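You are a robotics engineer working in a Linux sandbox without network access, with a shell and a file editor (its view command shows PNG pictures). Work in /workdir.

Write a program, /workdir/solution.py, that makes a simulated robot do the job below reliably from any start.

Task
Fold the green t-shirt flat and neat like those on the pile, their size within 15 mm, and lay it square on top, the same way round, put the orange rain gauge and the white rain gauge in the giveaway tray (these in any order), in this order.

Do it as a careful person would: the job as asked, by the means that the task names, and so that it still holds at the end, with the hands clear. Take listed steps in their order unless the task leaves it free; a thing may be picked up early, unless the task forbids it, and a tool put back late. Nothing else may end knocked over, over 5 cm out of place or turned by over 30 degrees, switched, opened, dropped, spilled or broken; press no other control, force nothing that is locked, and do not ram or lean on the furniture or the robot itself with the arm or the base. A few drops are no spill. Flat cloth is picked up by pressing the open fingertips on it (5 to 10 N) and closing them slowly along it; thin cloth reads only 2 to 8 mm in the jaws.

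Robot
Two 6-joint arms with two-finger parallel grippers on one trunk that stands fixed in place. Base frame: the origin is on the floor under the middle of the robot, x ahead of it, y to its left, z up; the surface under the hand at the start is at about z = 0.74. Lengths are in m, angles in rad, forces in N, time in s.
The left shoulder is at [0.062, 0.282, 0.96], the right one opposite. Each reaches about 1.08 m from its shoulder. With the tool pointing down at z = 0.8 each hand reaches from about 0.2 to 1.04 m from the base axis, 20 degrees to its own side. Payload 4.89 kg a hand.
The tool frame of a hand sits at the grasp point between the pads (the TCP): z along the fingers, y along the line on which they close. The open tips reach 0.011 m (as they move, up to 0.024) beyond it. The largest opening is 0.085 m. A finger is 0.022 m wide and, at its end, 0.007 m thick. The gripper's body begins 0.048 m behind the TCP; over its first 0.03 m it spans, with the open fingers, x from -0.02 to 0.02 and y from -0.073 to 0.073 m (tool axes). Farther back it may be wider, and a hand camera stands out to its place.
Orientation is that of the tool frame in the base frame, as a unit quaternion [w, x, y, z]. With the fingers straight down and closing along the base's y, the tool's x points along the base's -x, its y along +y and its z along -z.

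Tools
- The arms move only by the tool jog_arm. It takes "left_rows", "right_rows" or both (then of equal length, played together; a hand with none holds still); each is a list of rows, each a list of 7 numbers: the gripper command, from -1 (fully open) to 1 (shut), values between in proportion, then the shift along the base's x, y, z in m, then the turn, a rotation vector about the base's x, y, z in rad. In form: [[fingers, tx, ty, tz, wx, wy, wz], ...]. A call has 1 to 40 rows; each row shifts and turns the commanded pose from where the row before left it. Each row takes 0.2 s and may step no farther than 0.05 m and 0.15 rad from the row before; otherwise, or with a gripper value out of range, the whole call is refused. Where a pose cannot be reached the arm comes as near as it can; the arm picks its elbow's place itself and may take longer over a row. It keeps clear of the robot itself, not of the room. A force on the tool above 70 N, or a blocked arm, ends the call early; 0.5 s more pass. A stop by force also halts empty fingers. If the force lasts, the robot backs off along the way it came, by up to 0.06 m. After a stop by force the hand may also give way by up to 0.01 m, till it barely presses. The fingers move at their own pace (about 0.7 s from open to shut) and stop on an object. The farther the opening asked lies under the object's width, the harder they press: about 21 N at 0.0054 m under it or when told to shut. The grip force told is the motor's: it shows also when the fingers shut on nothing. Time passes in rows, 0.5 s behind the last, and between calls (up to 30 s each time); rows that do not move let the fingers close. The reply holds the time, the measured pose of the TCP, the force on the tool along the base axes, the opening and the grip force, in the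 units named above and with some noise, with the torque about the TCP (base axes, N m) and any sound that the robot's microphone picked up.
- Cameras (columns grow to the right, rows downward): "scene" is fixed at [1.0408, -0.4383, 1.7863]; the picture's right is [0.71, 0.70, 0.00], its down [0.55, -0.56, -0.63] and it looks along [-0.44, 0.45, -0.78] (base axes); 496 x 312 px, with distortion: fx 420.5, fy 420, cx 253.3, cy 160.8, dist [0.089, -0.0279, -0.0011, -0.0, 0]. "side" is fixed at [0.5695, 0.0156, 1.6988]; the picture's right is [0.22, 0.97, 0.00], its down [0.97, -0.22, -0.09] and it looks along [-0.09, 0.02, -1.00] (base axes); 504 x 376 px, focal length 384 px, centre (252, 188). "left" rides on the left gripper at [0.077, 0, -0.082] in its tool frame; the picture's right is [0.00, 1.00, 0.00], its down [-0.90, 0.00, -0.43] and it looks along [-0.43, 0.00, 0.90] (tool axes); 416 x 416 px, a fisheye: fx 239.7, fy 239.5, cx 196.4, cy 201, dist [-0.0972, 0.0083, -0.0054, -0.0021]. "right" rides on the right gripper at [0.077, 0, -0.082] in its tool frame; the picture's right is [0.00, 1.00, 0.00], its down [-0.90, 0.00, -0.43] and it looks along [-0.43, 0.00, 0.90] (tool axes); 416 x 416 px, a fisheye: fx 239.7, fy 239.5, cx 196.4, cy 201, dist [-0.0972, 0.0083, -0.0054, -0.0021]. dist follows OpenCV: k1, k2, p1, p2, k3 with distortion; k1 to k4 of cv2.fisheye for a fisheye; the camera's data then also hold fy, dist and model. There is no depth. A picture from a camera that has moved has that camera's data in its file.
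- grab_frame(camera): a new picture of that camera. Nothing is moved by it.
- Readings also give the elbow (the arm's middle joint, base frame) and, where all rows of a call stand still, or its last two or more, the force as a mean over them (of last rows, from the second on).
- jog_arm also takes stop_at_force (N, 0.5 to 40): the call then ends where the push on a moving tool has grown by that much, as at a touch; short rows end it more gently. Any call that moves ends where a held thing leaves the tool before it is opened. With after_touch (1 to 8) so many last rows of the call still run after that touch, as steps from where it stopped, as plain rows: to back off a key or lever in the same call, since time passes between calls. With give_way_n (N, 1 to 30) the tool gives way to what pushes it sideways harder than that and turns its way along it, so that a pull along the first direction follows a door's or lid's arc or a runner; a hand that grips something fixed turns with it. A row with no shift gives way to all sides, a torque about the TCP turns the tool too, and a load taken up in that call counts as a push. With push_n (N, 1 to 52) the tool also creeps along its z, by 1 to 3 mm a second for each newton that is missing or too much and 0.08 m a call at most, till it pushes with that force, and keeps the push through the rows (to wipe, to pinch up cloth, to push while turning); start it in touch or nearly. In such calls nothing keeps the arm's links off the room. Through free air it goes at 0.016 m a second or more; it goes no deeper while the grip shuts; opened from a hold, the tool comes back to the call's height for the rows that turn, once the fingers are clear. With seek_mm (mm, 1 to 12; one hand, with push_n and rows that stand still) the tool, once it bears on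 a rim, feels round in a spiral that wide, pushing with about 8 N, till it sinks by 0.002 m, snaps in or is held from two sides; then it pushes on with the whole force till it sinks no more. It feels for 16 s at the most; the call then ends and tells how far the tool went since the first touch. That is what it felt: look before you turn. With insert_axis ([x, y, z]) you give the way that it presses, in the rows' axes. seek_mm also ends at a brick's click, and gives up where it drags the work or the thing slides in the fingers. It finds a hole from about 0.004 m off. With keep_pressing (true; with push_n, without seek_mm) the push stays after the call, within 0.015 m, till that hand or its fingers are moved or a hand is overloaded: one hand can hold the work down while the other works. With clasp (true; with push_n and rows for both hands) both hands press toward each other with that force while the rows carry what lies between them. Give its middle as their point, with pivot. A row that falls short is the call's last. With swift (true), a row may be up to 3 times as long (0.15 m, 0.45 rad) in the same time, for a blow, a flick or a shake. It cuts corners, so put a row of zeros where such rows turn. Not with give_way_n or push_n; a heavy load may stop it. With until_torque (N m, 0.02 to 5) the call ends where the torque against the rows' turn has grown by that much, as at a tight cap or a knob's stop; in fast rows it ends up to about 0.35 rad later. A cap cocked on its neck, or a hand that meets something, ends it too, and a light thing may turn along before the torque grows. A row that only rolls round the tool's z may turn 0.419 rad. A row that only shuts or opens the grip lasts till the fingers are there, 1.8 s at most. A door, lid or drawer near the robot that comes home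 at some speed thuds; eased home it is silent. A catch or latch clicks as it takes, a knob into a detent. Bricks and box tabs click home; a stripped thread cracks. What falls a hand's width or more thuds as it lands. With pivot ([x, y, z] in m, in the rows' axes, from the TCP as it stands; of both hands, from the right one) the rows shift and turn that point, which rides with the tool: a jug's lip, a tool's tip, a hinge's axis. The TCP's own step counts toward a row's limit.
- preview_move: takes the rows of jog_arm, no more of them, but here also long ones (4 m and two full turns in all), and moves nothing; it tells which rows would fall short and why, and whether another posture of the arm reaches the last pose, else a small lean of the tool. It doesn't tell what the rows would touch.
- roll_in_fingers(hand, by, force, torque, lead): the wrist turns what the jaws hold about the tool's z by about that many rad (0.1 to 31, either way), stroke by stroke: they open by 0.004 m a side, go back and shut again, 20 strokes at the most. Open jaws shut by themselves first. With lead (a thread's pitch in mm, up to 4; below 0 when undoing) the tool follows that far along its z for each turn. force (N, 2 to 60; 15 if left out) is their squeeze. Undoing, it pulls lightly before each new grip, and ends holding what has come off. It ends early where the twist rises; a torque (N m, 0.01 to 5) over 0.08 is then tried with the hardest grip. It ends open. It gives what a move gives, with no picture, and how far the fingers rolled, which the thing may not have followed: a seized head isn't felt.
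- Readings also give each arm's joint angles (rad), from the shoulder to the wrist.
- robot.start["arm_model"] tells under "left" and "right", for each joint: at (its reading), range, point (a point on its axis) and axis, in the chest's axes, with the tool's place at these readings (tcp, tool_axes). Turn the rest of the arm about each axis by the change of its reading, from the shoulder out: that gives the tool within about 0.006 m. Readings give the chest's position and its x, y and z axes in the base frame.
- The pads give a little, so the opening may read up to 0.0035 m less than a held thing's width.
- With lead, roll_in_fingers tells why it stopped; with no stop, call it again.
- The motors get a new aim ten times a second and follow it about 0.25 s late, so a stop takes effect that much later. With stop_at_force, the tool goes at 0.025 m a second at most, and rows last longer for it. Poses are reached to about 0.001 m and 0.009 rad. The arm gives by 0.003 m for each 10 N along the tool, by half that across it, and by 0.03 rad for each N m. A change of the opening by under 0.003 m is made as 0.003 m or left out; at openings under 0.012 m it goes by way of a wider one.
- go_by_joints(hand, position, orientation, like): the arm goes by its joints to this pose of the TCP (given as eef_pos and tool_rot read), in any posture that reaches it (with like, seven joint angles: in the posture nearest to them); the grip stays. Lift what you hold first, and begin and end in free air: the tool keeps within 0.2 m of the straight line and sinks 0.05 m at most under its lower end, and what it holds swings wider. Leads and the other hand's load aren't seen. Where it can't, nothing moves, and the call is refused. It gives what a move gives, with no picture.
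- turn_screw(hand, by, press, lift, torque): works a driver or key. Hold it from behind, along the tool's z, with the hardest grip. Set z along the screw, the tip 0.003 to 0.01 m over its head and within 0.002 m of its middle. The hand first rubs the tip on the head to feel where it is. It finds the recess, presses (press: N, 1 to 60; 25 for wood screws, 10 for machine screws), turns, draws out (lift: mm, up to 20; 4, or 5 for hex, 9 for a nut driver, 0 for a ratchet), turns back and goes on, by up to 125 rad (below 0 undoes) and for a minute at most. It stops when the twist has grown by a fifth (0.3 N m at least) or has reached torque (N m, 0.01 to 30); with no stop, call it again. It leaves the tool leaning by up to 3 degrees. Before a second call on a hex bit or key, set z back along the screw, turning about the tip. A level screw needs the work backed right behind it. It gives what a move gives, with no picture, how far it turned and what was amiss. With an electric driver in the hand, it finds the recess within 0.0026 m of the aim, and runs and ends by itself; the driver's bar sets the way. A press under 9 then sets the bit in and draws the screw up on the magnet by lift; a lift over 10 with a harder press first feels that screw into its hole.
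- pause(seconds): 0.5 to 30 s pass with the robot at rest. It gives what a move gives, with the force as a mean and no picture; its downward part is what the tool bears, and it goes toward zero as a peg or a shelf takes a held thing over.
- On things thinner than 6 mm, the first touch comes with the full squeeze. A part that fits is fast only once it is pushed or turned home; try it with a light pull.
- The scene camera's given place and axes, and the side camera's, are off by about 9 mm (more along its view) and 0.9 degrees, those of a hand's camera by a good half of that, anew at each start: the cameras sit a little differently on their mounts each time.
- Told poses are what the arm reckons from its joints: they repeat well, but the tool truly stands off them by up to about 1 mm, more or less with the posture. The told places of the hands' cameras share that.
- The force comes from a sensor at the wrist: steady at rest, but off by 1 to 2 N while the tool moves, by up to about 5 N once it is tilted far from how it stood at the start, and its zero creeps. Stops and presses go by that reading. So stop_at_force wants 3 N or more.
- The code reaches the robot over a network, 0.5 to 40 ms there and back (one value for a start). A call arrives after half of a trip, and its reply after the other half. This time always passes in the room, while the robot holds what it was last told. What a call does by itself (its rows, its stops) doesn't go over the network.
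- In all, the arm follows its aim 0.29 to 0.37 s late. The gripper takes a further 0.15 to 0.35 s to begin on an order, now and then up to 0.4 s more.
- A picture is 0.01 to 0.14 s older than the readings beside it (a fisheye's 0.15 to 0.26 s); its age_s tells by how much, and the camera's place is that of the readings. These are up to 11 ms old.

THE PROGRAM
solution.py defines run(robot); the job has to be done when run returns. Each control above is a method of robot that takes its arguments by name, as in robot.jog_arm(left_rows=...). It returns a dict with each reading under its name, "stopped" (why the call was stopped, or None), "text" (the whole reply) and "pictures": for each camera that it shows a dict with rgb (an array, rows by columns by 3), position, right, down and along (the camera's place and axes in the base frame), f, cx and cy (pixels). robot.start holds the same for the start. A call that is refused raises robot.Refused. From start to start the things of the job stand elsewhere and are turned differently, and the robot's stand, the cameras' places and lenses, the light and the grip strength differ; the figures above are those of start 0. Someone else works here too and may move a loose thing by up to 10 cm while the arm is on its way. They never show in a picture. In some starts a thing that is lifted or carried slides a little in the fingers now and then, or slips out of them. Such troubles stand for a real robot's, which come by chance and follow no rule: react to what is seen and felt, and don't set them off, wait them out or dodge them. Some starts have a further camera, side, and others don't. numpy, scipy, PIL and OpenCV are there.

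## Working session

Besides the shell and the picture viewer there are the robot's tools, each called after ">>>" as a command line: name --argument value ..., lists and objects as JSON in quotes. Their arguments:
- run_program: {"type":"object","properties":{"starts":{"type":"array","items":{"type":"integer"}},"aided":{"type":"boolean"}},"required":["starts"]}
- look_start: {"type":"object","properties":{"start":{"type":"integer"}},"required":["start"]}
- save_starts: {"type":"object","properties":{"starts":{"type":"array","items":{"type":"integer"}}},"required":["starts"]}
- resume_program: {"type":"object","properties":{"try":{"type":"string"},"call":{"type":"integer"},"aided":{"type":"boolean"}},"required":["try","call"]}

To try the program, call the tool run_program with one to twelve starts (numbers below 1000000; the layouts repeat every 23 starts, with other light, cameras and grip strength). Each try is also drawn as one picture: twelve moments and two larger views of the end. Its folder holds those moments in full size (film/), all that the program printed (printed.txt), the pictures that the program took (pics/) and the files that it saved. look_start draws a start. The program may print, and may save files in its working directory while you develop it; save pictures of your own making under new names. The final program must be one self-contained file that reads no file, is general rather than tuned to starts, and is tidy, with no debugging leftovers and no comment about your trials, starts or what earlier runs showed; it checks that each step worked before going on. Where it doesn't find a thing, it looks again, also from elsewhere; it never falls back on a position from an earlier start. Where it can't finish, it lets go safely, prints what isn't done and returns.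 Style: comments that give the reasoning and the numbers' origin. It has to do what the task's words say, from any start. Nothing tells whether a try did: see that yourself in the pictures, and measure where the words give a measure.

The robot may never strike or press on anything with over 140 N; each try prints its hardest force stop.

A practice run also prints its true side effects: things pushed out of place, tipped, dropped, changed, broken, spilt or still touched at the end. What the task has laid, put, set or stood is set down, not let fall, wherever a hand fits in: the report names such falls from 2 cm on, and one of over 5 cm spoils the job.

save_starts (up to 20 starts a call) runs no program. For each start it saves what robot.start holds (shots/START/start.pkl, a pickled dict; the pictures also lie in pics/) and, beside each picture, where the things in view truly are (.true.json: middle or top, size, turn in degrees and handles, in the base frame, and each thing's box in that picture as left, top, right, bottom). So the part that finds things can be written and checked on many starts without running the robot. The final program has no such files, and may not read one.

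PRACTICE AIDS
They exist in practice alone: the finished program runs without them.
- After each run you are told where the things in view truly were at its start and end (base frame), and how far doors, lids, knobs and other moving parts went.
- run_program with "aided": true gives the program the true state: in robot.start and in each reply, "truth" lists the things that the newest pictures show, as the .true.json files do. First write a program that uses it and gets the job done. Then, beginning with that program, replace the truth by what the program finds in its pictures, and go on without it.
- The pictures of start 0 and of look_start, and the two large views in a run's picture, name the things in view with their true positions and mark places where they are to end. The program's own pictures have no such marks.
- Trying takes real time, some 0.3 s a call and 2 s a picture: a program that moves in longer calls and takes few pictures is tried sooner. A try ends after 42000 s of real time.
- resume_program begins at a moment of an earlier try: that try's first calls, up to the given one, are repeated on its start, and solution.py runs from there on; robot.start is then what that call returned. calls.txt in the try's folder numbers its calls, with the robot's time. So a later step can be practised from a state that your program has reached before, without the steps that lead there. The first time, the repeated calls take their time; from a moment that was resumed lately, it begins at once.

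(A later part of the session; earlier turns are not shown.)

```bash
cd /workdir; cat src/d_things.py; cat dev/dry.py; cat tmp/dr.sh; cat dev/hook.py
```

```text
# ---------------------------------------------------------------------------------------------------------
# The table

class Table:
    """The table's near edge and left end, and the part of it on which the shirt is worked."""

    def __init__(self, arms):
        self.arms = arms
        cams = self.overview(0.48, 1.25)
        # The table is brighter than the floor. The robot's own beam makes such an edge too, but nearer.
        xs = np.arange(0.14, 0.8, 0.003)
        jumps = sum(brightness_steps(cam, 1j * np.linspace(-0.5, 0.3, 81), 1, xs) for cam in cams)
        self.near = xs[(jumps == ndimage.maximum_filter1d(jumps, 9)) & (jumps > 0.5 * jumps.max())].max()
        self.cams = self.overview(self.near + 0.33, 1.2)
        ys, line = np.arange(0.3, 1.0, 0.003), self.near + np.linspace(0.03, 0.5, 48)
        jumps_left = sum(np.abs(brightness_steps(cam, line, 1j, ys)) for cam in (cams[0], self.cams[0]))
        self.left = ys[np.argmax(jumps_left)]
        if min(jumps.max(), jumps_left.max()) < 0.03:
            raise Setback("the table's edges are not to be seen")
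        self.far = self.near + 0.55  # boxes stand behind this
        # Things are set aside from this corner on; nearer than 0.29 they would be under the left arm's base.
        self.corner = complex(max(self.near, 0.29), self.left)

    def overview(self, x, z):
        self.arms.travel({h: leaned(h, complex(x, y), z) for h, y in zip(HANDS, (0.25, -0.45))}, STILL)
        return [self.arms.picture(h) for h in HANDS]

    def grid(self, right, left, step):
        return Grid(complex(self.near - 0.05, right), complex(self.far, left), step)

    def lookouts(self, hand, last):
        """Places to look from: where the thing was last seen, then others across that hand's side of the table."""
        ys = self.left - np.array([0.35, 0.6, 0.1]) if hand == "left" else (-0.55, -0.3, -0.8, -0.05)
        return [last] * (last is not None) + [complex(self.near + dx, y) for y in ys for dx in (0.2, 0.38)]

    def rest(self, hand):
        """Where a hand waits, out of the other one's way and view."""
        y = max(self.left - 0.15, 0.42) if hand == "left" else -0.45
        return pose(complex(np.clip(self.near + 0.2, 0.5, 0.75), y), 1.04)


# ---------------------------------------------------------------------------------------------------------
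# The gauges and the tray: the left hand's work

GAUGE_GRIP = TABLE + 0.08
# Places for a foot in the tray, from its middle: two that are clear of the walls and of each other, and the corners.
SLOTS = np.array([0.037, -0.037, 0.046 + 0.03j, 0.046 - 0.03j, -0.046 + 0.03j, -0.046 - 0.03j])


class Giveaways:
    def __init__(self, arms, table, cloth):
        self.arms, self.table, self.cloth = arms, table, cloth
        self.area = table.grid(table.left - 0.8, table.left + 0.03, 0.004)
        self.places = {colour: find_gauge(table.cams[0], colour, self.area.points) for colour in GAUGES}
        self.tray, self.home, self.load = find_tray(table.cams[0], self.area), None, {}

    def locate_gauge(self, colour):
        """Whatever is sighted from afar is confirmed from close by, or from the side if something stands before it."""
        for lookout in self.table.lookouts("left", self.places[colour]):
            place = lookout
            # From a little in front of the gauge its foot shows under the mouth.
            for offset in (-0.05, -0.05, 0.03 - 0.11j):
                seen = find_gauge(self.arms.view("left", place + offset, 1.0), colour, self.area.points)
                if seen and abs(seen - place) < 0.03:
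                    self.places[colour] = seen
                    return seen
                place = seen or place
                if place == lookout:
                    break
        raise Setback(f"the {colour} gauge is not to be seen standing")

    def locate_tray(self):
        for lookout in self.table.lookouts("left", self.tray and self.tray[0]):
            for _ in range(2):
                # Only from right above is the tray's outline that of its rim.
                cam = self.arms.view("left", lookout + 0.06, 1.02)
                tray = find_tray(cam, around(lookout, 0.3, 0.002))
                if tray is None:
                    break
                if abs(tray[0] - lookout) < 0.04:
                    self.tray, self.load = tray, tray_load(cam, *tray)
                    self.places.update({colour: points.mean() for colour, points in self.load.items()})
                    return tray
                lookout = tray[0]
        raise Setback("the tray is not to be seen")

    def calibrate(self):
        for colour in GAUGES * 2:
            def find(cam, near):
                return find_gauge(cam, colour, around(near, 0.03, 0.003).points)
            if self.arms.calibrate("left", self.locate_gauge(colour), TABLE + FOOT_TOP, find):
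                return
        raise Setback("the left camera could not be aligned")

    def others(self, moved):
        return [place for colour, place in self.places.items() if colour != moved and place]

    def obstacles(self, moved):
        """Points on everything but the thing that is moved; a gauge counts wide enough to keep the fingers off it."""
        points = [self.cloth] + [place + 0.035 * np.r_[0, turned(np.arange(0, 6.2, 0.4))] for place in self.others(moved)]
        if moved != "tray":
            points.append(self.area.points[inside(self.area.points, *self.tray, TRAY_SIZE)])
        return cKDTree(vec(np.concatenate(points)))

    def route(self, start, goals, obstacles, clearance):
        """The best way along the table to one of the goals, with one bend: (bend, goal)."""
        if len(goals) == 0:
            raise Setback("there is no free place to go to")
        bends = self.area.points[::8, ::8].ravel()
        bends = bends[(bends.real > self.table.near + 0.05) & (bends.real < self.table.far - clearance)
                      & (bends.imag < self.table.left - 0.05) & (np.abs(bends - cx(BASE["left"])) < 0.92)]
        shares, best = np.linspace(0, 1, 25)[:, None], []
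        for goal in goals:
            via = np.append(bends, (start + goal) / 2)
            points = np.vstack([start + shares * (via - start), via + shares * (goal - via)])
            crowding = np.maximum(clearance - obstacles.query(vec(points))[0], 0)
            costs = np.abs(via - start) + np.abs(goal - via) + 100 * crowding.max(0) + 10 * crowding.sum(0)
            best.append((costs.min(), via[np.argmin(costs)], goal))
        return min(best, key=lambda route: route[0])[1:]

    def hand_room(self, p, moved):
        """The room between the hand in that pose and the gauges that stay."""
        tubes = [[*xyz(place, GAUGE_GRIP), 0.022] for place in self.others(moved)]
        return gap(limbs("left", p), np.array(tubes)) if tubes else 1.0

    def gauge_grip(self, colour, path, long_way):
        """Yaws at each point of a path, and the lean, with which the hand can carry a gauge along it. The lean is
        about the closing line and stays the same, so the pads lie along the tube and the gauge stays upright.
        In the tray the fingers close across it, since the other gauge is beside them along it."""
        options = []
        for first in np.arange(-1.6, 1.7, 0.4):
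            for last in [first, 0] if long_way is None else [np.angle(long_way), np.angle(-long_way)]:
                yaws = np.linspace(first, last, len(path))
                for lean in (0, 0.15, 0.3, 0.45):
                    poses = [pose(point, GAUGE_GRIP, yaw, lean * turned(yaw)) for point, yaw in zip(path, yaws)]
                    if all(reachable("left", shifted(p, dz=dz)) for p in poses for dz in (0, 0.07)):
                        across = min((abs(place - path[0] - side * 0.04j * turned(first))
                                      for place in self.others(colour) for side in (1, -1)), default=1)
                        options.append((abs(first) + abs(last) + 5 * lean + 100 * max(0.065 - across, 0), poses))
                        break
        if not options:
            raise Setback(f"the {colour} gauge is out of reach")
        return min(options, key=lambda option: option[0])[1]

    def carry_gauge(self, colour, goals, slot=None):
        """Carry a gauge just above the table, where a slip does no harm, to one of the goals; from there it is
        lifted over the tray's wall if it has a slot to go to."""
        arms, place = self.arms, self.locate_gauge(colour)
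        for _ in range(4):
            path = [place, *self.route(place, goals, self.obstacles(colour), 0.036)] + [slot] * (slot is not None)
            poses = self.gauge_grip(colour, path, slot and self.tray[1])
            over = shifted(poses[0], dz=0.07)
            arms.travel({"left": leaned("left", place, 0.96, over[3], cx(over[4:]))}, {"left": over}, STILL, left_grip=0.075)
            # A last look from close by, in case the gauge was moved meanwhile.
            seen = find_gauge(arms.picture("left"), colour, around(place, 0.15, 0.004).points) or self.locate_gauge(colour)
            place, moved = seen, abs(seen - place) > 0.005
            self.places[colour] = place
            if not moved:
                break
        if moved or arms.touches({"left": shifted(poses[0], place - path[0])}):
            raise Setback(f"the fingers did not get round the {colour} gauge")
        arms.move({"left_grip": 0})
        if not 0.03 < arms.width("left") < 0.05:
            raise Setback(f"the fingers missed the {colour} gauge")
        arms.holding.add("left")
        low = [{"left": shifted(p, dz=0.008)} for p in poses[:3]]
        high = [{"left": shifted(p, dz=TRAY_RIM - TABLE + 0.011)} for p in poses]
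        self.places[colour] = None
        arms.move(*low, *(high[2:] if slot else ()), speed=0.2)
        arms.touches({"left": shifted(poses[-1], dz=-0.002)})
        if arms.pose("left")[2] > GAUGE_GRIP + 0.032:
            arms.move(*high[::-1], speed=0.2)
            raise Setback(f"the {colour} gauge came down on the tray's wall")
        self.let_go()
        self.places[colour] = path[-1]

    def let_go(self):
        """Set down what is still held, open, and go up."""
        arms = self.arms
        if "left" in arms.holding and arms.width("left") > 0.03 and arms.pose("left")[2] > GAUGE_GRIP + 0.005:
            arms.touches({"left": shifted(arms.pose("left"), dz=GAUGE_GRIP - 0.002 - arms.pose("left")[2])})
        arms.holding.clear()
        arms.play({"left_grip": min(arms.width("left") + 0.033, MAX_OPENING)})
        arms.play({"left": arms.raised("left", max(0.95 - arms.pose("left")[2], 0))})

    def until(self, done, step, failure):
        """Repeat a step until a look shows that it is done."""
        for tries_left in range(7, -1, -1):
            try:
                if done():
                    return
                if tries_left:
                    step()
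            except Setback as setback:
                print("Once more:", setback)
                self.let_go()
        raise Setback(failure)

    def slide_tray(self, goal, goal_way):
        """Pinch a wall and slide the tray. Its home is where it is first taken from."""
        arms, (middle, way) = self.arms, self.tray
        turn = np.angle((goal_way / way) ** 2) / 2
        path = [middle, *self.route(middle, [goal], self.obstacles("tray"), 0.1)]
        options = []
        for wall in (TRAY_SIZE.real / 2 - 0.002) * np.array([1, -1, 0.81j, -0.81j]):
            for yaw in (np.angle(1j * wall * way), np.angle(-1j * wall * way)):
                poses = [pose(point + wall * way * turned(k * turn), TRAY_RIM - 0.002, yaw + k * turn)
                         for point, k in zip(path, (0, 1, 1))]
                if all(reachable("left", shifted(p, dz=dz)) for p in poses for dz in (0, 0.08)):
                    # Pulled by its leading wall, the tray follows without twisting in the fingers.
                    room = min(self.hand_room(p, "tray") for p in poses)
                    options.append((0.2 * abs(yaw) - direction(wall * way / (goal - middle)).real
                                    + 100 * max(0.025 - room, 0), poses))
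        if not options:
            raise Setback("the tray is out of reach")
        poses = min(options, key=lambda option: option[0])[1]
        arms.travel({"left": leaned("left", cx(poses[0]), 0.95, poses[0][3])}, {"left": shifted(poses[0], dz=0.04)},
                    left_grip=0.035)
        if arms.touches({"left": poses[0]}):
            raise Setback("the fingers did not get round the tray's wall")
        arms.holding.add("left")
        arms.move({"left_grip": 0})
        self.home = self.home or self.tray
        arms.move(*[{"left": shifted(p, dz=0.001)} for p in poses[1:]], {"left": poses[2]}, speed=0.2)
        self.tray = goal, goal_way
        self.let_go()

    def tray_at(self, goal, goal_way):
        middle, way = self.locate_tray()
        return abs(middle - goal) < 0.015 and abs(np.angle((way / goal_way) ** 2)) < 0.3

    def set_aside(self):
        """Gauges and tray go to the table's left end, the tray in the near corner."""
        self.calibrate()
        self.locate_tray()
        spots = self.table.corner - 0.045j + np.array([0.23, 0.305, 0.38])
        for colour in sorted(GAUGES, key=lambda colour: -self.locate_gauge(colour).imag):
            def free():
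                return [s for s in spots if self.obstacles(colour).query(vec(s))[0] > 0.03][:1]
            self.until(lambda: np.abs(self.locate_gauge(colour) - spots).min() < 0.02,
                       lambda: self.carry_gauge(colour, free()), f"the {colour} gauge could not be set aside")
        goal = self.table.corner + 0.085 - 0.065j, 1j ** round(np.angle(self.tray[1]) / (np.pi / 2))
        self.until(lambda: self.tray_at(*goal), lambda: self.slide_tray(*goal), "the tray could not be set aside")
        self.cloth = self.cloth[:0]

    def restore_tray(self):
        if self.home:
            for colour in GAUGES:
                with suppress(Setback):
                    self.locate_gauge(colour)
            self.until(lambda: self.tray_at(*self.home), lambda: self.slide_tray(*self.home),
                       "the tray is not back in its place")

    def put_in_tray(self, colour):
        """Into a free slot; of two, into the one that the other gauge will not have to pass."""
        middle, way = self.tray

        def worth(slot):
            room = min((np.abs(points - middle - way * slot).min() for points in self.load.values()), default=1)
            return min(room, 0.03), not slot.imag, sum(abs(middle + way * slot - place) for place in self.others(colour))
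        slot = max(SLOTS, key=worth)
        # Before the tray's wall, with 14 mm to spare for the foot.
        gates = middle + way * np.array([slot.real + 0.103j, slot.real - 0.103j, 0.118 * np.sign(slot.real)])
        self.carry_gauge(colour, gates[gates.real > self.table.near + 0.03], middle + way * slot)
< truncated lines 265-327 >
...e=[cx(q)+(s.pile[0]-cx(old[h]))*t,s.pile[1]*t]
                s.s[h+'_grip_width']=max(0.005,wd)
            now={h:Arms.pose(type('o',(),{'state':s.s}),h) for h in HANDS}
            if all(posture(h,now[h]) for h in HANDS):
                L={h:limbs(h,now[h]) for h in HANDS}; g=gap(L['left'],L['right'])
                if g<0.025: s.note('gap',g)
                for h in H:
                    B=L[h]; w=where()
                    for c in GAUGES:
                        own=h=='left' and ('carry_gauge' in w or 'let_go' in w) and abs(s.g[c]-cx(now[h]))<0.02
                        g=gap(B,np.array([[*xyz(s.g[c],z),0.021] for z in(0.77,0.815)]))
                        if not own and g<0.012: s.note('gauge',g)
                    top=B[:,2]-B[:,3]
                    if not('slide_tray' in w or 'let_go' in w or 'carry_gauge' in w):
                        near=inside(cx(B),*s.tray,TRAY_SIZE+0.04+0.04j)
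                        if near.any() and top[near].min()<0.785: s.note('tray',top[near].min()-0.78)
                    if not any(x in w for x in('push_to','lay_on_pile','pat_down')):
                        near=inside(cx(B),*s.pile,PILE_SIZE+0.04+0.04j)
                        if near.any() and top[near].min()<0.81: s.note('pile',top[near].min()-0.802)
                    if top[3:].min()<0.75: s.note('table',top[3:].min()-0.74)
                    box=(B[:,0]+B[:,3]>s.near+0.56)&(B[:,1]+B[:,3]>s.left-0.56)
                    if box.any() and top[box].min()<0.89: s.note('box',top[box].min())
                    if (B[:,1]+B[:,3]).max()>s.left+0.2: s.note('wall',s.left+0.25-(B[:,1]+B[:,3]).max())
                if s.held in GAUGES:
                    o=[v for c,v in s.g.items() if c!=s.held][0]
                    if abs(o-s.g[s.held])<0.056: s.note('gg',abs(o-s.g[s.held])-0.048)
                    if now['left'][2]<GAUGE_GRIP+0.04 and inside(s.g[s.held],*s.tray,TRAY_SIZE+0.05+0.05j) and not inside(s.g[s.held],*s.tray,TRAY_SIZE-0.06-0.06j): s.note('g-tray',-1)
                if s.held=='tray':
                    for c in GAUGES:
                        if inside(s.g[c],*s.tray,TRAY_SIZE+0.052+0.052j): s.note('tray-g',-1)
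                    if s.stage=='heap' and inside(s.heap+0.13*turned(np.arange(20)),*s.tray,TRAY_SIZE).any(): s.note('tray-heap',-1)
        s.s['clock']+=0.2*n+0.5; s.s['stopped']=None
        return s.s
    def grab_frame(s,camera):
        s.pics+=1; return {'pictures':{camera:dict(position=np.zeros(3),right=np.eye(3)[0],down=np.eye(3)[1],along=np.eye(3)[2])}}
ORIG={k:getattr(Shirt,k) for k in dir(Shirt) if not k.startswith('__')}; CAL=Arms.calibrate; NP=P.next_push; REL=Setback.__init__
def go(S,**opt):
    f=Fake(S,opt); log=[]
    def tinit(t,arms):
        t.arms=arms; f.arms=arms; t.overview(0.48,1.25); t.near,t.left=f.near+opt.get('dn',0),f.left+opt.get('dl',0); t.cams=t.overview(t.near+0.33,1.2); t.far=t.near+0.55; t.corner=complex(max(t.near,0.29),t.left)
    Table.__init__=tinit
    P.tray_load=lambda cam,m,w:{c:g+0.024*turned(np.arange(20)) for c,g in f.g.items() if inside(g,m,w,TRAY_SIZE)}
    P.find_gauge=lambda cam,c,places:f.g[c] if np.abs(places-f.g[c]).min()<0.01 else None
    P.find_tray=lambda cam,grid:tuple(f.tray)
    def search(p,cam): p.middle,p.way=f.pile; f.P=p
    Pile.search=search; Pile.hides=None
    def fd(cam,near,z):
        p=f.P
        if 'push_to' in where(): f.pile=[p.middle,p.way]
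        return f.pile[0]+f.pile[1]*p.mark[0],f.pile[1]*p.mark[1]
    P.find_drop=fd
    def cal(a,hand,point,z,find):
        n=f.pics; CAL(a,hand,point,z,lambda c,p:None); n=f.pics-n
        if n<7: f.note('cal'+hand,n)
        return point if n>=5 else None
    Arms.calibrate=cal
    def tips(): return [cx(advanced(f.arms.pose(h),TIPS)) for h in HANDS]
    clip=lambda t,lo,hi:PATTERN.real.clip(-t,0)+1j*PATTERN.imag.clip(lo,hi)
    def release(sh,*a,**k):
        w=where(); l,r=tips()
        if 'shake_out' in w and not a and 'put_down' not in w:
            way=turned(np.angle(r-l)-np.angle(mirrored(SLEEVE_TIP-HEM_CORNER,-1)))*turned(opt.get('skew',0)); f.stage='flat'; f.at=(l+r)/2-way*np.conj(SLEEVE_TIP+HEM_CORNER)/2+0.012j*way,way
            if opt.pop('hem',0): f.stage='hem'
        if 'lay_by_hem' in w: way=direction(f.last-(l+r)/2); f.stage='flat'; f.at=(l+r)/2+0.46*way,way
        if 'fold_half' in w: way=direction(l-r)/1j; f.stage='half'; f.at=(l+r)/2+0.235*way,way
        if 'put_down' in w: f.stage='heap'; f.heap=(l if a[0]==['left'] else r)+0.15j
        if 'lay_on_pile' in w and 'put_down' not in w: f.stage='done'
        ORIG['release'](sh,*a,**k)
    Shirt.release=release
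    def dd(sh,hold,start,*a,**k): f.last=start; ORIG['drag_down'](sh,hold,start,*a,**k)
    Shirt.drag_down=dd
    def shape(sh,cam):
        L=None; fr=sys._getframe(1)
        if fr.f_code.co_name=='lay_by_diagonal':
            if 'start' not in fr.f_locals: Z=sh.spot+np.array([0,-0.3j+0.08,-0.3j-0.1])+opt.get('tail',0)
            else: Z=sh.spot-0.085-0.14j+clip(1,-1,0.15)*np.exp(-2.7j)
        elif f.stage in('heap','done'): Z=f.heap+HEAP*f.hw
        elif f.stage in('flat','hem'): o,w=f.at; Z=o+w*PATTERN; L=(o+w*LETTERING,w) if f.stage=='flat' else None
        else: o,w=f.at; Z=o+w*clip(0.24,-1,1); L=o+w*LETTERING,w
        g=sh.grid; im=np.full((*g.points.shape,3),128,'u1'); cv2.fillPoly(im,[np.moveaxis(g.index(Z),0,-1)[:,::-1].astype('i4')],(100,160,40))
        s=Shape(g,im.astype('f4'),im[...,0]==100); s.shows_print=not(fr.f_code.co_name=='lay_by_diagonal' and 'start' in fr.f_locals and opt.pop('again',0)); s.lettering=lambda:L
        if opt.get('v'): print(f.stage,np.round(getattr(f,'at',0),2),np.round(s.middle,2),np.round(tips(),2),file=sys.stderr)
        return s
    Shirt.shape=shape
    def flaw(sh):
        sh.pile.picture(); sh.pile.mark=(-0.023+0j,1,0.82); log.append('pile %.2f %.2f %.2f -> %.2f %.2f %.2f'%(*vec(f.pile0[0]),np.angle(f.pile0[1]),*vec(f.pile[0]),np.angle(f.pile[1])))
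        return 'test' if opt.pop('flaw',0) else None
    Shirt.flaw=flaw
    def np_(a,b):
        r=NP(a,b)
        if r and sys._getframe(1).f_code.co_name=='push_to': f.pushes.append('%s%.2f/%.1f'%('W' if r[1] else 'n',abs(r[2][0]-a[0]),max(abs(cx(q['right'][4:])) for q in r[0][1:-1])))
        return r
    P.next_push=np_; f.pushes=[]
    def sb(e,*a): log.append('SETBACK %s @%s'%(a[0],where())); REL(e,*a)
    Setback.__init__=sb
    out=io.StringIO(); so=sys.stdout; sys.stdout=out; t=time.time()
    try: run(f)
    except Exception: log.append(traceback.format_exc()[-700:])
    sys.stdout=so
    ok=all(inside(f.g[c],*f.tray,TRAY_SIZE-0.06-0.06j) for c in GAUGES) and abs(f.tray[0]-f.tray0[0])<0.02 and abs(f.pile[0]-f.pile0[0])<0.02 and f.stage=='done'
    print(S,f.near,'OK' if ok else 'FAIL','t=%d calls=%d pics=%d cpu=%d'%(f.s['clock'],f.calls,f.pics,time.time()-t),'end %.3f %.2f'%(abs(f.pile[0]-f.pile0[0]),np.angle(f.pile[1]/f.pile0[1])),' '.join(f.pushes),*log[:4],sep=' | ')
    for k,v in f.notes.items(): print('      ',k,*v)
    return f
if __name__=='__main__':
    opt=dict((a.split('=')[0],eval(a.split('=')[1])) for a in sys.argv[1:] if '=' in a)
    for S in [int(x) for x in sys.argv[1:] if '=' not in x] or range(23): go(S,**opt)
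cd /workdir; n=0
for o in "$@"; do n=$((n+1)); OMP_NUM_THREADS=1 python dev/dry.py $o > tmp/o$n.txt 2>&1 & [ $((n%2)) = 0 ] && wait; done; wait; n=0
for o in "$@"; do n=$((n+1)); echo "== $o"; grep -vE "limit -0.01|calright" tmp/o$n.txt | awk '/^ /{if(h)print h; h=""; print; next} /SETBACK|FAIL|Error/{print; h=""; next} {h=substr($0,1,22)}' | cut -c1-260; done
"""Development wrapper: logs what the program does and sees, beside the truth."""
import sys,os,pickle,traceback,time
import numpy as np, cv2
import prog as P
from prog import *
np.set_printoptions(precision=3,suppress=True,linewidth=220)
G=type('G',(),dict(truth=[],n=0,calls=0,arms=None,opt={},cam=None))
def start_no(): return int(os.getcwd().split('start')[-1].split('_')[0])
def thing(name):
    t=[t for t in G.truth if t['name']==name and 'centre' in t]
    return max(t,key=lambda t:t['centre'][2]) if t else None
def where():
    return '>'.join(f.name for f in traceback.extract_stack() if 'prog.py' in f.filename and f.name not in('run','attempt','fold','play','move','until','<lambda>','<genexpr>','fold_onto_pile'))
def save(tag,rgb):
    G.n+=1; cv2.imwrite('v%02d_%s.png'%(G.n,tag),np.clip(rgb,0,255).astype('u1')[:,:,::-1])
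def c(z): return None if z is None else '%.3f%+.3fj'%(z.real,z.imag)
class Robot:
    def __init__(s,r): s.r=r; s.start=r.start; s.Refused=r.Refused; G.truth=r.start.get('truth',[])
    def jog_arm(s,**k):
        t=time.time(); r=s.r.jog_arm(**k); G.calls+=1
        print('  jog#%d t=%.1f'%(G.calls,r['clock']),where(),'L',np.array(r['left_eef_pos']),'%.4f'%r['left_grip_width'],'R',np.array(r['right_eef_pos']),'%.4f'%r['right_grip_width'],'F %.0f %.0f'%(np.linalg.norm(r['left_wrist_force']),np.linalg.norm(r['right_wrist_force'])),('STOP '+r['stopped'][:150]) if r['stopped'] else '', 'SOUND '+r['text'][r['text'].find('sound')-20:][:80].replace('\n',' ') if 'sound' in r['text'] else '')
        if G.opt.get('snap') and where().endswith('lay_on_pile') and k.get('swift'):
            for cam in ('scene','side'):
                try: cv2.imwrite('hang%03d_%s.png'%(G.calls,cam),s.grab_frame(cam)['pictures'][cam]['rgb'][:,:,::-1])
                except s.Refused: pass
        return r
    def grab_frame(s,camera):
        r=s.r.grab_frame(camera=camera); G.calls+=1; G.truth=r.get('truth',[]); return r
def wrap_(cls,name):
    def deco(f):
        o=getattr(cls,name); setattr(cls,name,lambda s,*a,**k:f(o,s,*a,**k))
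    return deco
def draw(s,t):
    v=np.clip(s.view,0,255).astype('u1').copy(); px=lambda z:tuple(int(k) for k in s.grid.index(z)[::-1])
    for z in s.line[::4]: v[px(z)[::-1]]=(255,255,0)
    m=s.lettering()
    if m: cv2.line(v,px(m[0]),px(m[0]+0.12*m[1]),(255,0,255),1)
    if t and 'own_corners' in t:
        for q,n in zip(t['own_corners']+[t['neck']],'ABDCN'): q=px(complex(*q[:2])); cv2.putText(v,n,q,0,0.45,(255,0,0),1); cv2.circle(v,q,2,(255,0,0),-1)
    return v,px
def shirt_truth(tag):
    t=thing('green t-shirt')
    if t: print('SHIRT',tag,'open',t.get('lies_open'),'own',t.get('own_corners'),'neck',t['neck'],'top',t['top_z'])
    return t
@wrap_(Arms,'picture')
def _(o,a,h): G.arms=a; G.cam=o(a,h); return G.cam
@wrap_(Arms,'calibrate')
def _(o,a,h,*x): r=o(a,h,*x); print('CAL',h,c(r),a.mount[h]*1000); return r
@wrap_(Table,'__init__')
def _(o,t,a): o(t,a); G.table=t; print('TABLE',t.near,t.left)
@wrap_(Setback,'__init__')
def _(o,e,*a): print('SETBACK',a,where()); o(e,*a)
@wrap_(Giveaways,'locate_gauge')
def _(o,g,col):
    try: r=o(g,col)
    except Setback: pickle.dump((G.cam,G.truth),open('g%03d.pkl'%G.calls,'wb')); raise
    t=thing(col+' rain gauge'); print('GAUGE',col,c(r),'err',t and c(r-complex(*t['centre'][:2])),t and t['tilt']); return r
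@wrap_(Giveaways,'locate_tray')
def _(o,g):
    r=o(g); t=thing('giveaway tray'); print('TRAY',{k:len(v)*4 for k,v in g.load.items()},c(r[0]),'%.2f'%np.angle(r[1]),'err',t and (c(r[0]-complex(*t['centre'][:2])),'%.3f'%(np.angle((r[1]/turned(np.radians(t['yaw'])))**2)/2))); return r
@wrap_(Pile,'locate')
def _(o,p):
    r=o(p); t=thing('folded green t-shirt'); print('PILE',c(p.middle),'%.3f'%np.angle(p.way),'err',t and (c(p.middle-complex(*t['centre'][:2])),'%.3f'%np.angle(p.way/turned(np.radians(t['yaw']+90)))),'home',p.home and (c(p.home[0]),'%.3f'%np.angle(p.home[1])),'lowest',[(c((complex(*q['centre'][:2])-complex(*t['centre'][:2]))/p.way),q['yaw']-t['yaw']) for q in G.truth if q['name']=='folded green t-shirt' and q.get('centre',[0,0,1])[2]<0.76]); return r
@wrap_(Pile,'push_to')
def _(o,p,g): print('SLIDE to',c(g[0]),'%.2f'%np.angle(g[1])); o(p,g)
@wrap_(Shirt,'shape')
def _(o,sh,cam):
    tag=where().replace('>look','').split('>')[-1] or 'first'; t=shirt_truth(tag); G.shirt=sh
    try: s=o(sh,cam)
    except Setback: save('none',colours(cam,sh.grid.points,TABLE)); raise
    save(tag,draw(s,t)[0]); pickle.dump((cam,t,sh.grid,(sh.pile.middle,sh.pile.way)),open('c%02d_%s.pkl'%(G.n,tag),'wb')); return s
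@wrap_(Shirt,'halved')
def _(o,sh,s):
    r=o(sh,s); m=s.lettering()
    if m:
        fold,out,bow=s.edge(m[0],-m[1],0.11)
        if abs(fold-m[0])<0.1: print('HALF ok' if r else 'HALF no','below %.3f bow %.4f skew %.3f'%(abs(fold-m[0]),bow,np.angle(-out/m[1])),np.array([s.reach(fold+1j*out*a,-out) for a in(-0.1,-0.058,0.058,0.1)]))
    return r
@wrap_(Shirt,'look')
def _(o,sh,*a):
    if G.arms.state['clock']>G.opt.get('clock',1e9): raise TimeoutError
    return o(sh,*a)
def oblique(a,mid,u,z=0.9,ks=(1,1j,-1j,-1)):
    V=[]; K=[]
    for k in ks:
        n=u*k; out=outward('right',mid); p=pose(mid-0.19*n,z,out+wrap(np.angle(n)-out),0.5*n)
        if reachable('right',p) and reachable('right',shifted(p,dz=0.1)):
            a.move({'right':a.raised('right',0.05)},{'right':shifted(p,dz=0.1)},{'right':p},STILL,speed=0.5,swift=True); K.append(a.picture('right')); V.append(K[-1]['rgb'][::-1,::-1][130:330,50:380])
    if V: save('oblique',np.vstack(V)); pickle.dump((K,mid,u),open('o%02d.pkl'%G.n,'wb'))
    a.move({'right':a.raised('right',0.12)})
def result(pile,tag):
    t=thing('green t-shirt'); p=thing('folded green t-shirt'); g=around(pile.middle,0.19,0.001); v=colours(G.cam,g.points,0.812)
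    m,u=(complex(*p['centre'][:2]),turned(np.radians(p['yaw']+90))) if p else (pile.middle,pile.way)
    s=Shape(g,v,blobs(cloth_mask(v),1)[0]); v,px=draw(s,t)
    for q in m+u*np.array([-.122-.1075j,.122-.1075j,.122+.1075j,-.122+.1075j]): cv2.circle(v,px(q),2,(0,0,255),-1)
    if t and 'corners' in t:
        K=(cx(np.array(t['corners']))-m)/u; print('RESULT',tag,'corners',np.round(K,3),'sides',np.round(np.abs(K-np.roll(K,1)),3),'own',np.round((cx(np.array(t['own_corners']+[t['neck']]))-m)/u,3),'top',t['top_z'],'pile seen',bool(p))
    L=(s.line-m)/u; k=s.lettering(); print('OUTLINE x %.3f %.3f y %.3f %.3f'%(L.real.min(),L.real.max(),L.imag.min(),L.imag.max()),'letters',k and (c((k[0]-m)/u),'%.3f'%np.angle(k[1]/u)),'mark',c(pile.mark[0]))
    save(tag,v); pickle.dump((G.cam,t,p,(pile.middle,pile.way)),open('c%02d_%s.pkl'%(G.n,tag),'wb'))
@wrap_(Shirt,'flaw')
def _(o,sh):
    r=o(sh); print('FLAW',r); result(sh.pile,'laid')
    if G.opt.get('edges'):
        K=[]; m,u=sh.pile.middle,sh.pile.way
        for k in (0.125,0.11j,-0.125,-0.11j):
            with suppress(Setback): K.append((k,sh.arms.view('right',m+u*k+0.077,1.04)))
        pickle.dump((K,m,u,thing('folded green t-shirt')),open('e%02d.pkl'%G.n,'wb'))
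    if G.opt.get('oblique',1): oblique(sh.arms,sh.pile.middle,sh.pile.way)
    return r if G.opt.get('retry') else None
@wrap_(Pile,'push_home')
def _(o,p):
    try: o(p)
    finally:
        if p.mark is not PILE_MARK: result(p,'home')
def go(robot,f=None,**opt):
    G.opt=opt; sys.stdout=open('log.txt','w',buffering=1)
    try: (f or run)(Robot(robot))
    except Exception: print('CRASH',traceback.format_exc())
```

```bash
cd /workdir; tail -n 14 src/d_things.py; sed -n 1,60p dev/dry.py; cat tmp/r467b.py; cat tmp/r467.py; cat tmp/ev.py; cat tmp/sub.py; cat tmp/cat.py
```

```text
        slot = max(SLOTS, key=worth)
        # Before the tray's wall, with 14 mm to spare for the foot.
        gates = middle + way * np.array([slot.real + 0.103j, slot.real - 0.103j, 0.118 * np.sign(slot.real)])
        self.carry_gauge(colour, gates[gates.real > self.table.near + 0.03], middle + way * slot)

    def fill_tray(self):
        """Each look into the tray tells what is still missing; after a setback the other gauge has its turn."""
        turns = cycle(GAUGES)

        def full():
            self.locate_tray()
            return len(self.load) == len(GAUGES)
        self.until(full, lambda: self.put_in_tray(next(colour for colour in turns if colour not in self.load)),
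                   "not both gauges are in the tray")
"""Dry run: a stand-in robot that only follows rows, and stubbed perception. Catches typos, unreachable poses and near misses."""
import sys,os,pickle,traceback,time,io
sys.path.insert(0,'/workdir/dev')
import numpy as np, cv2
from scipy.spatial.transform import Rotation as R
import prog as P
from prog import *
EDGE={0:(.4,.6),1:(.3,.5),2:(.55,.45),3:(.4,.5),4:(.4,.5),5:(.6,.55),6:(.25,.55),7:(.3,.5),8:(.2,.5),9:(.35,.55),10:(.2,.8),11:(.4,.6),12:(.45,.45),13:(.4,.6),14:(.25,.45),15:(.4,.6),16:(.25,.65),17:(.25,.45),18:(.25,.65),19:(.65,.45),20:(.6,.8),21:(.35,.55),22:(.55,.45)}
LAY=pickle.load(open('/workdir/dev/layouts.pkl','rb'))
def thing(T,name):
    t=[t for t in T if t['name']==name and 'centre' in t]
    return max(t,key=lambda t:t['centre'][2]) if t else None
HEAP=pickle.load(open('/workdir/dev/heap.pkl','rb'))
def where():
    return '>'.join('%s:%d'%(f.name,f.lineno) for f in traceback.extract_stack() if 'prog.py' in f.filename and f.name not in('run','attempt','fold','play','move','until','<lambda>','fold_onto_pile'))
class Fake:
    class Refused(Exception): pass
    def __init__(s,S,opt):
        s.start=pickle.load(open(f'/workdir/shots/{S}/start.pkl','rb')); s.s=dict(s.start); T=LAY[S%23]; s.near,s.left=EDGE[S%23]; s.opt=opt
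        c=lambda n:complex(*thing(T,n)['centre'][:2])
        s.g={k:c(k+' rain gauge') for k in GAUGES}; s.tray=[c('giveaway tray'),turned(np.radians(thing(T,'giveaway tray')['yaw']))]; s.tray0=list(s.tray)
        s.pile=[c('folded green t-shirt'),turned(np.radians(thing(T,'folded green t-shirt')['yaw']+90))]; s.pile0=list(s.pile); s.heap=c('green t-shirt'); s.hw=direction(complex(*thing(T,'green t-shirt')['neck'][:2])-s.heap)
        s.held=None; s.notes={}; s.calls=0; s.pics=0; s.stage='heap'; s.arms=None
    def note(s,k,v):
        if k not in s.notes or v<s.notes[k][0]: s.notes[k]=(round(float(v),3),where())
    def jog_arm(s,**k):
        s.s=dict(s.s); s.calls+=1; H=[h for h in HANDS if h+'_rows' in k]; n=len(k[H[0]+'_rows']); m=3 if k.get('swift') else 1
        assert 1<=n<=40
        for i in range(n):
            old={h:Arms.pose(type('o',(),{'state':s.s}),h) for h in HANDS}
            for h in H:
                row=k[h+'_rows'][i]; p=np.array(s.s[h+'_eef_pos']); w,x,y,z=s.s[h+'_tool_rot']; r=R.from_quat([x,y,z,w])
                assert np.linalg.norm(row[1:4])<=0.05*m and np.linalg.norm(row[4:])<=0.15*m,(row,where())
                p=p+row[1:4]; r=R.from_rotvec(row[4:])*r; x,y,z,w=r.as_quat(); s.s[h+'_eef_pos']=p.tolist(); s.s[h+'_tool_rot']=[w,x,y,z]
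                q=Arms.pose(type('o',(),{'state':s.s}),h); f=posture(h,q)
                if f is None: s.note('unreach',-1)
                else:
                    j=f[0]; o=s.s[h+'_joint angles']; s.s[h+'_joint angles']=[j[0],j[1],0,*j[2:]]
                    lim=min((j-JOINT_LOW).min(),(JOINT_HIGH-j).min())
                    if lim<0: s.note('limit',lim)
                    B=limbs(h,q); g=gap(B[HAND_BALLS],np.vstack([B[UPPER_ARM_BALLS],BEAM]))
                    if g<0.015: s.note('self',g)
                    if abs(j[5]-o[6])>2: s.note('rollover',-1)
                wd=(1-row[0])/2*0.085
                if h=='left':
                    if wd>0.02: s.held=None
                    elif s.held is None and q[2]<0.84:
                        for c in GAUGES:
                            if abs(s.g[c]-cx(q))<0.01: s.held=c
                        if q[2]>0.774 and q[2]<0.782 and inside(cx(q),*s.tray,TRAY_SIZE+0.01+0.01j): s.held='tray'
                    if s.held in GAUGES: s.g[s.held]=cx(q); wd=0.04
                    if s.held=='tray': t=turned(q[3]-old[h][3]); s.tray=[cx(q)+(s.tray[0]-cx(old[h]))*t,s.tray[1]*t]
                if h=='right' and k.get('push_n'): t=turned(q[3]-old[h][3]); s.pile=[cx(q)+(s.pile[0]-cx(old[h]))*t,s.pile[1]*t]
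                s.s[h+'_grip_width']=max(0.005,wd)
            now={h:Arms.pose(type('o',(),{'state':s.s}),h) for h in HANDS}
            if all(posture(h,now[h]) for h in HANDS):
                L={h:limbs(h,now[h]) for h in HANDS}; g=gap(L['left'],L['right'])
                if g<0.025: s.note('gap',g)
                for h in H:
                    B=L[h]; w=where()
import sys,glob,pickle; sys.path.insert(0,'tmp')
from r467 import *
D='runs/055_start467/pics/'; F=sorted(glob.glob(D+'*_right.png')); cams=[load(f) for f in F[3:14]]
err,mark=np.zeros(6),xyz(0.57-0.57j,PILE_MARK[2])
for _ in range(2):
    seen=[(c,find_drop(remounted(c,err),cx(mark),mark[2])) for c in cams]
    err,mark,mis=fit_mount([(c,project(remounted(c,err),xyz(d[0],mark[2]))) for c,d in seen if d],mark)
L=lambda n:remounted(load(D+'%d_right.png'%n),err)
def pile_at(n):
    p=Pile.__new__(Pile); p.mark=PILE_MARK; p.home=None; c=L(n); p.place_by(find_drop(c,cx(c['position']),PILE_MARK[2])); return p
out=[]
for a,b,n in ((142,144,158),(190,192,206),(242,244,257)):
    sh=Shirt.__new__(Shirt); sh.pile=pile_at(b); sh.table=type('T',(),dict(near=0.302)); sh.grid=Grid(0.22-0.6j,0.98+0.48j,0.0015); sh.seen=sh.shape(L(a)); half=sh.halved(sh.seen); G=[]; sh.pile.push_to=G.append
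    sh.fetch_pile(sh.side_pinch(half),half); p=pile_at(n); print('goal',np.round(G,3),'at',np.round([p.middle,p.way],3),'can lay',sh.can_lay(sh.side_pinch(half),half,p.middle,p.way,CLEARANCE-0.005))
    r=next_push((p.middle,p.way),G[0])
    if r:
        path=[tool(L(n))]+[s['right'] for s in r[0]]; out.append(path)
        for q in path:
            B=limbs('right',q); print(q,posture('right',q)[0],'%.3f %.3f'%(gap(B[HAND_BALLS],B[UPPER_ARM_BALLS]),gap(B[HAND_BALLS],BEAM)))
pickle.dump(out,open('tmp/p467.pkl','wb'))
import sys,json,cv2,numpy as np
sys.path.insert(0,'/workdir/dev')
from prog import *
np.set_printoptions(precision=3,suppress=True)
def load(f):
    c=json.load(open(f[:-3]+'json')); c.update({k:np.array(c[k],float) for k in('position',*AXES)}); c['rgb']=cv2.imread(f)[:,:,::-1].copy(); return c
def tool(c):
    R=np.array([c[k] for k in AXES]).T@np.array([[0,1,0],[-.9016,0,-.4327],[-.4327,0,.9016]]); r=Rotation.from_matrix(R); f=r.apply(UP); lean=np.arccos(-f[2])*direction(cx(f))
    yaw=-(rotation_of(pose(0j,0,0,lean)).inv()*r).as_rotvec()[2]; p=c['position']-r.apply([.077,0,-.082]); return pose(cx(p),p[2],yaw,lean)
if __name__=='__main__':
  for n in (168,215,267):
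    cam=load('/workdir/runs/055_start467/pics/%d_right.png'%n); g=Grid(0.22-0.25j,0.95+0.35j,0.0015); v=colours(cam,g.points,TABLE+.004); s=Shape(g,v,blobs(cloth_mask(v),1)[0])
    sh=Shirt.__new__(Shirt); m=s.lettering(); fold,out,bow=s.edge(m[0],-m[1],0.11); half=(fold,-out,0.245); P=sh.side_pinch(half); print(half,P)
    now={'left':pose(0.5+0.42j,1.04),'right':tool(cam)}; goals={h:shifted(p,dz=0.08) for h,p in P.items()}; print(now)
    for plan in [[goals]]+[[{h:goals[h]},goals] for h in goals]:
        path=[now]+[{**now,**st} for st in plan]; print(list(plan[0]),'%.3f fine %.3f'%(least_gap(path),least_gap(path,60)))
    for h in HANDS: print(h,[int(reachable(h,now[h]+k*(goals[h]-now[h]),0.1)) for k in np.linspace(0,1,21)])
"""End state of unaided tries: last right picture from above, against the reported true pile pose. args: RUN start:x:y:yaw ..."""
import os,sys,glob,json,cv2,numpy as np
sys.path[:0]=['/workdir/dev','/workdir/tmp']
from prog import *
from mont import mont
def load(f):
    c=json.load(open(f[:-3]+'json')); c.update({k:np.array(c[k],float) for k in('position',*AXES)}); c['rgb']=cv2.imread(f)[:,:,::-1].copy(); return c
V=[]
for a in sys.argv[2:]:
    s,x,y,yaw=a.split(':'); m=complex(float(x),float(y)); u=turned(np.radians(float(yaw)+90))
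    F=sorted(glob.glob('/workdir/runs/%s_start%s/pics/*_right.png'%(sys.argv[1],s)))
    cams=[load(f) for f in F[3:14]]
    err,mark=np.zeros(6),xyz(m+u*PILE_MARK[0],PILE_MARK[2])
    for _ in range(2):
        seen=[(c,find_drop(remounted(c,err),cx(mark),mark[2])) for c in cams]
        err,mark,mis=fit_mount([(c,project(remounted(c,err),xyz(d[0],mark[2]))) for c,d in seen if d],mark)
    d0=find_drop(remounted(cams[0],err),cx(mark),mark[2]); w0=d0[1]/PILE_MARK[1]; m0=d0[0]-w0*PILE_MARK[0]
    cam=remounted(load(F[-1]),err)
    g=around(0j,0.17,0.001); v=colours(cam,m+u*g.points,float(os.environ.get("Z",0.812))); sh=Shape(g,v,blobs(cloth_mask(v),1)[0]); L=sh.line; k=sh.lettering()
    b=least_box(L,1)
    print(s,'fit %.2f'%mis,'pile moved %.3f %.1fdeg'%(abs(m-m0),np.degrees(np.angle(u/w0))),'| x %.3f %.3f y %.3f %.3f size %.3f x %.3f'%(L.real.min(),L.real.max(),L.imag.min(),L.imag.max(),np.ptp(L.real),np.ptp(L.imag)),'| box %.3f x %.3f turn %.1f'%(b[2].real,b[2].imag,np.degrees(np.angle(b[1]))),'fill %.2f'%(sh.area/b[2].real/b[2].imag),'letters',k and '%.1fdeg'%np.degrees(np.angle(k[1])))
    v=np.clip(v,0,255).astype('u1').copy(); px=lambda z:tuple(int(q) for q in g.index(z)[::-1])
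    cv2.rectangle(v,px(.122+.1075j),px(-.122-.1075j),(0,0,255),1); cv2.rectangle(v,px(.137+.1225j),px(-.137-.1225j),(255,0,0),1); cv2.putText(v,s,(3,14),0,0.5,(255,0,0),1)
    f=cv2.imread('/workdir/runs/%s_start%s/film.png'%(sys.argv[1],s))
    V.append(np.vstack([cv2.resize(v[:,:,::-1],(480,480),interpolation=cv2.INTER_CUBIC),cv2.resize(f[600:,:640],(480,300),interpolation=cv2.INTER_AREA)]))
V+=[V[0]*0]*(-len(V)%3)
cv2.imwrite('/workdir/tmp/m.png',np.vstack([np.hstack(V[i:i+3]) for i in range(0,len(V),3)]))
def sub(f,*pairs):
    s=open(f).read()
    for a,b in pairs:
        assert s.count(a)==1,(f,a,s.count(a)); s=s.replace(a,b)
    open(f,'w').write(s)
import glob,sys
def build(upto='z'):
    return '\n\n'.join(open(f).read() for f in sorted(glob.glob('/workdir/src/*.py')) if f.split('/')[-1][0]<=upto)
if __name__=='__main__': open('/workdir/dev/prog.py','w').write(build(*sys.argv[1:]))
```

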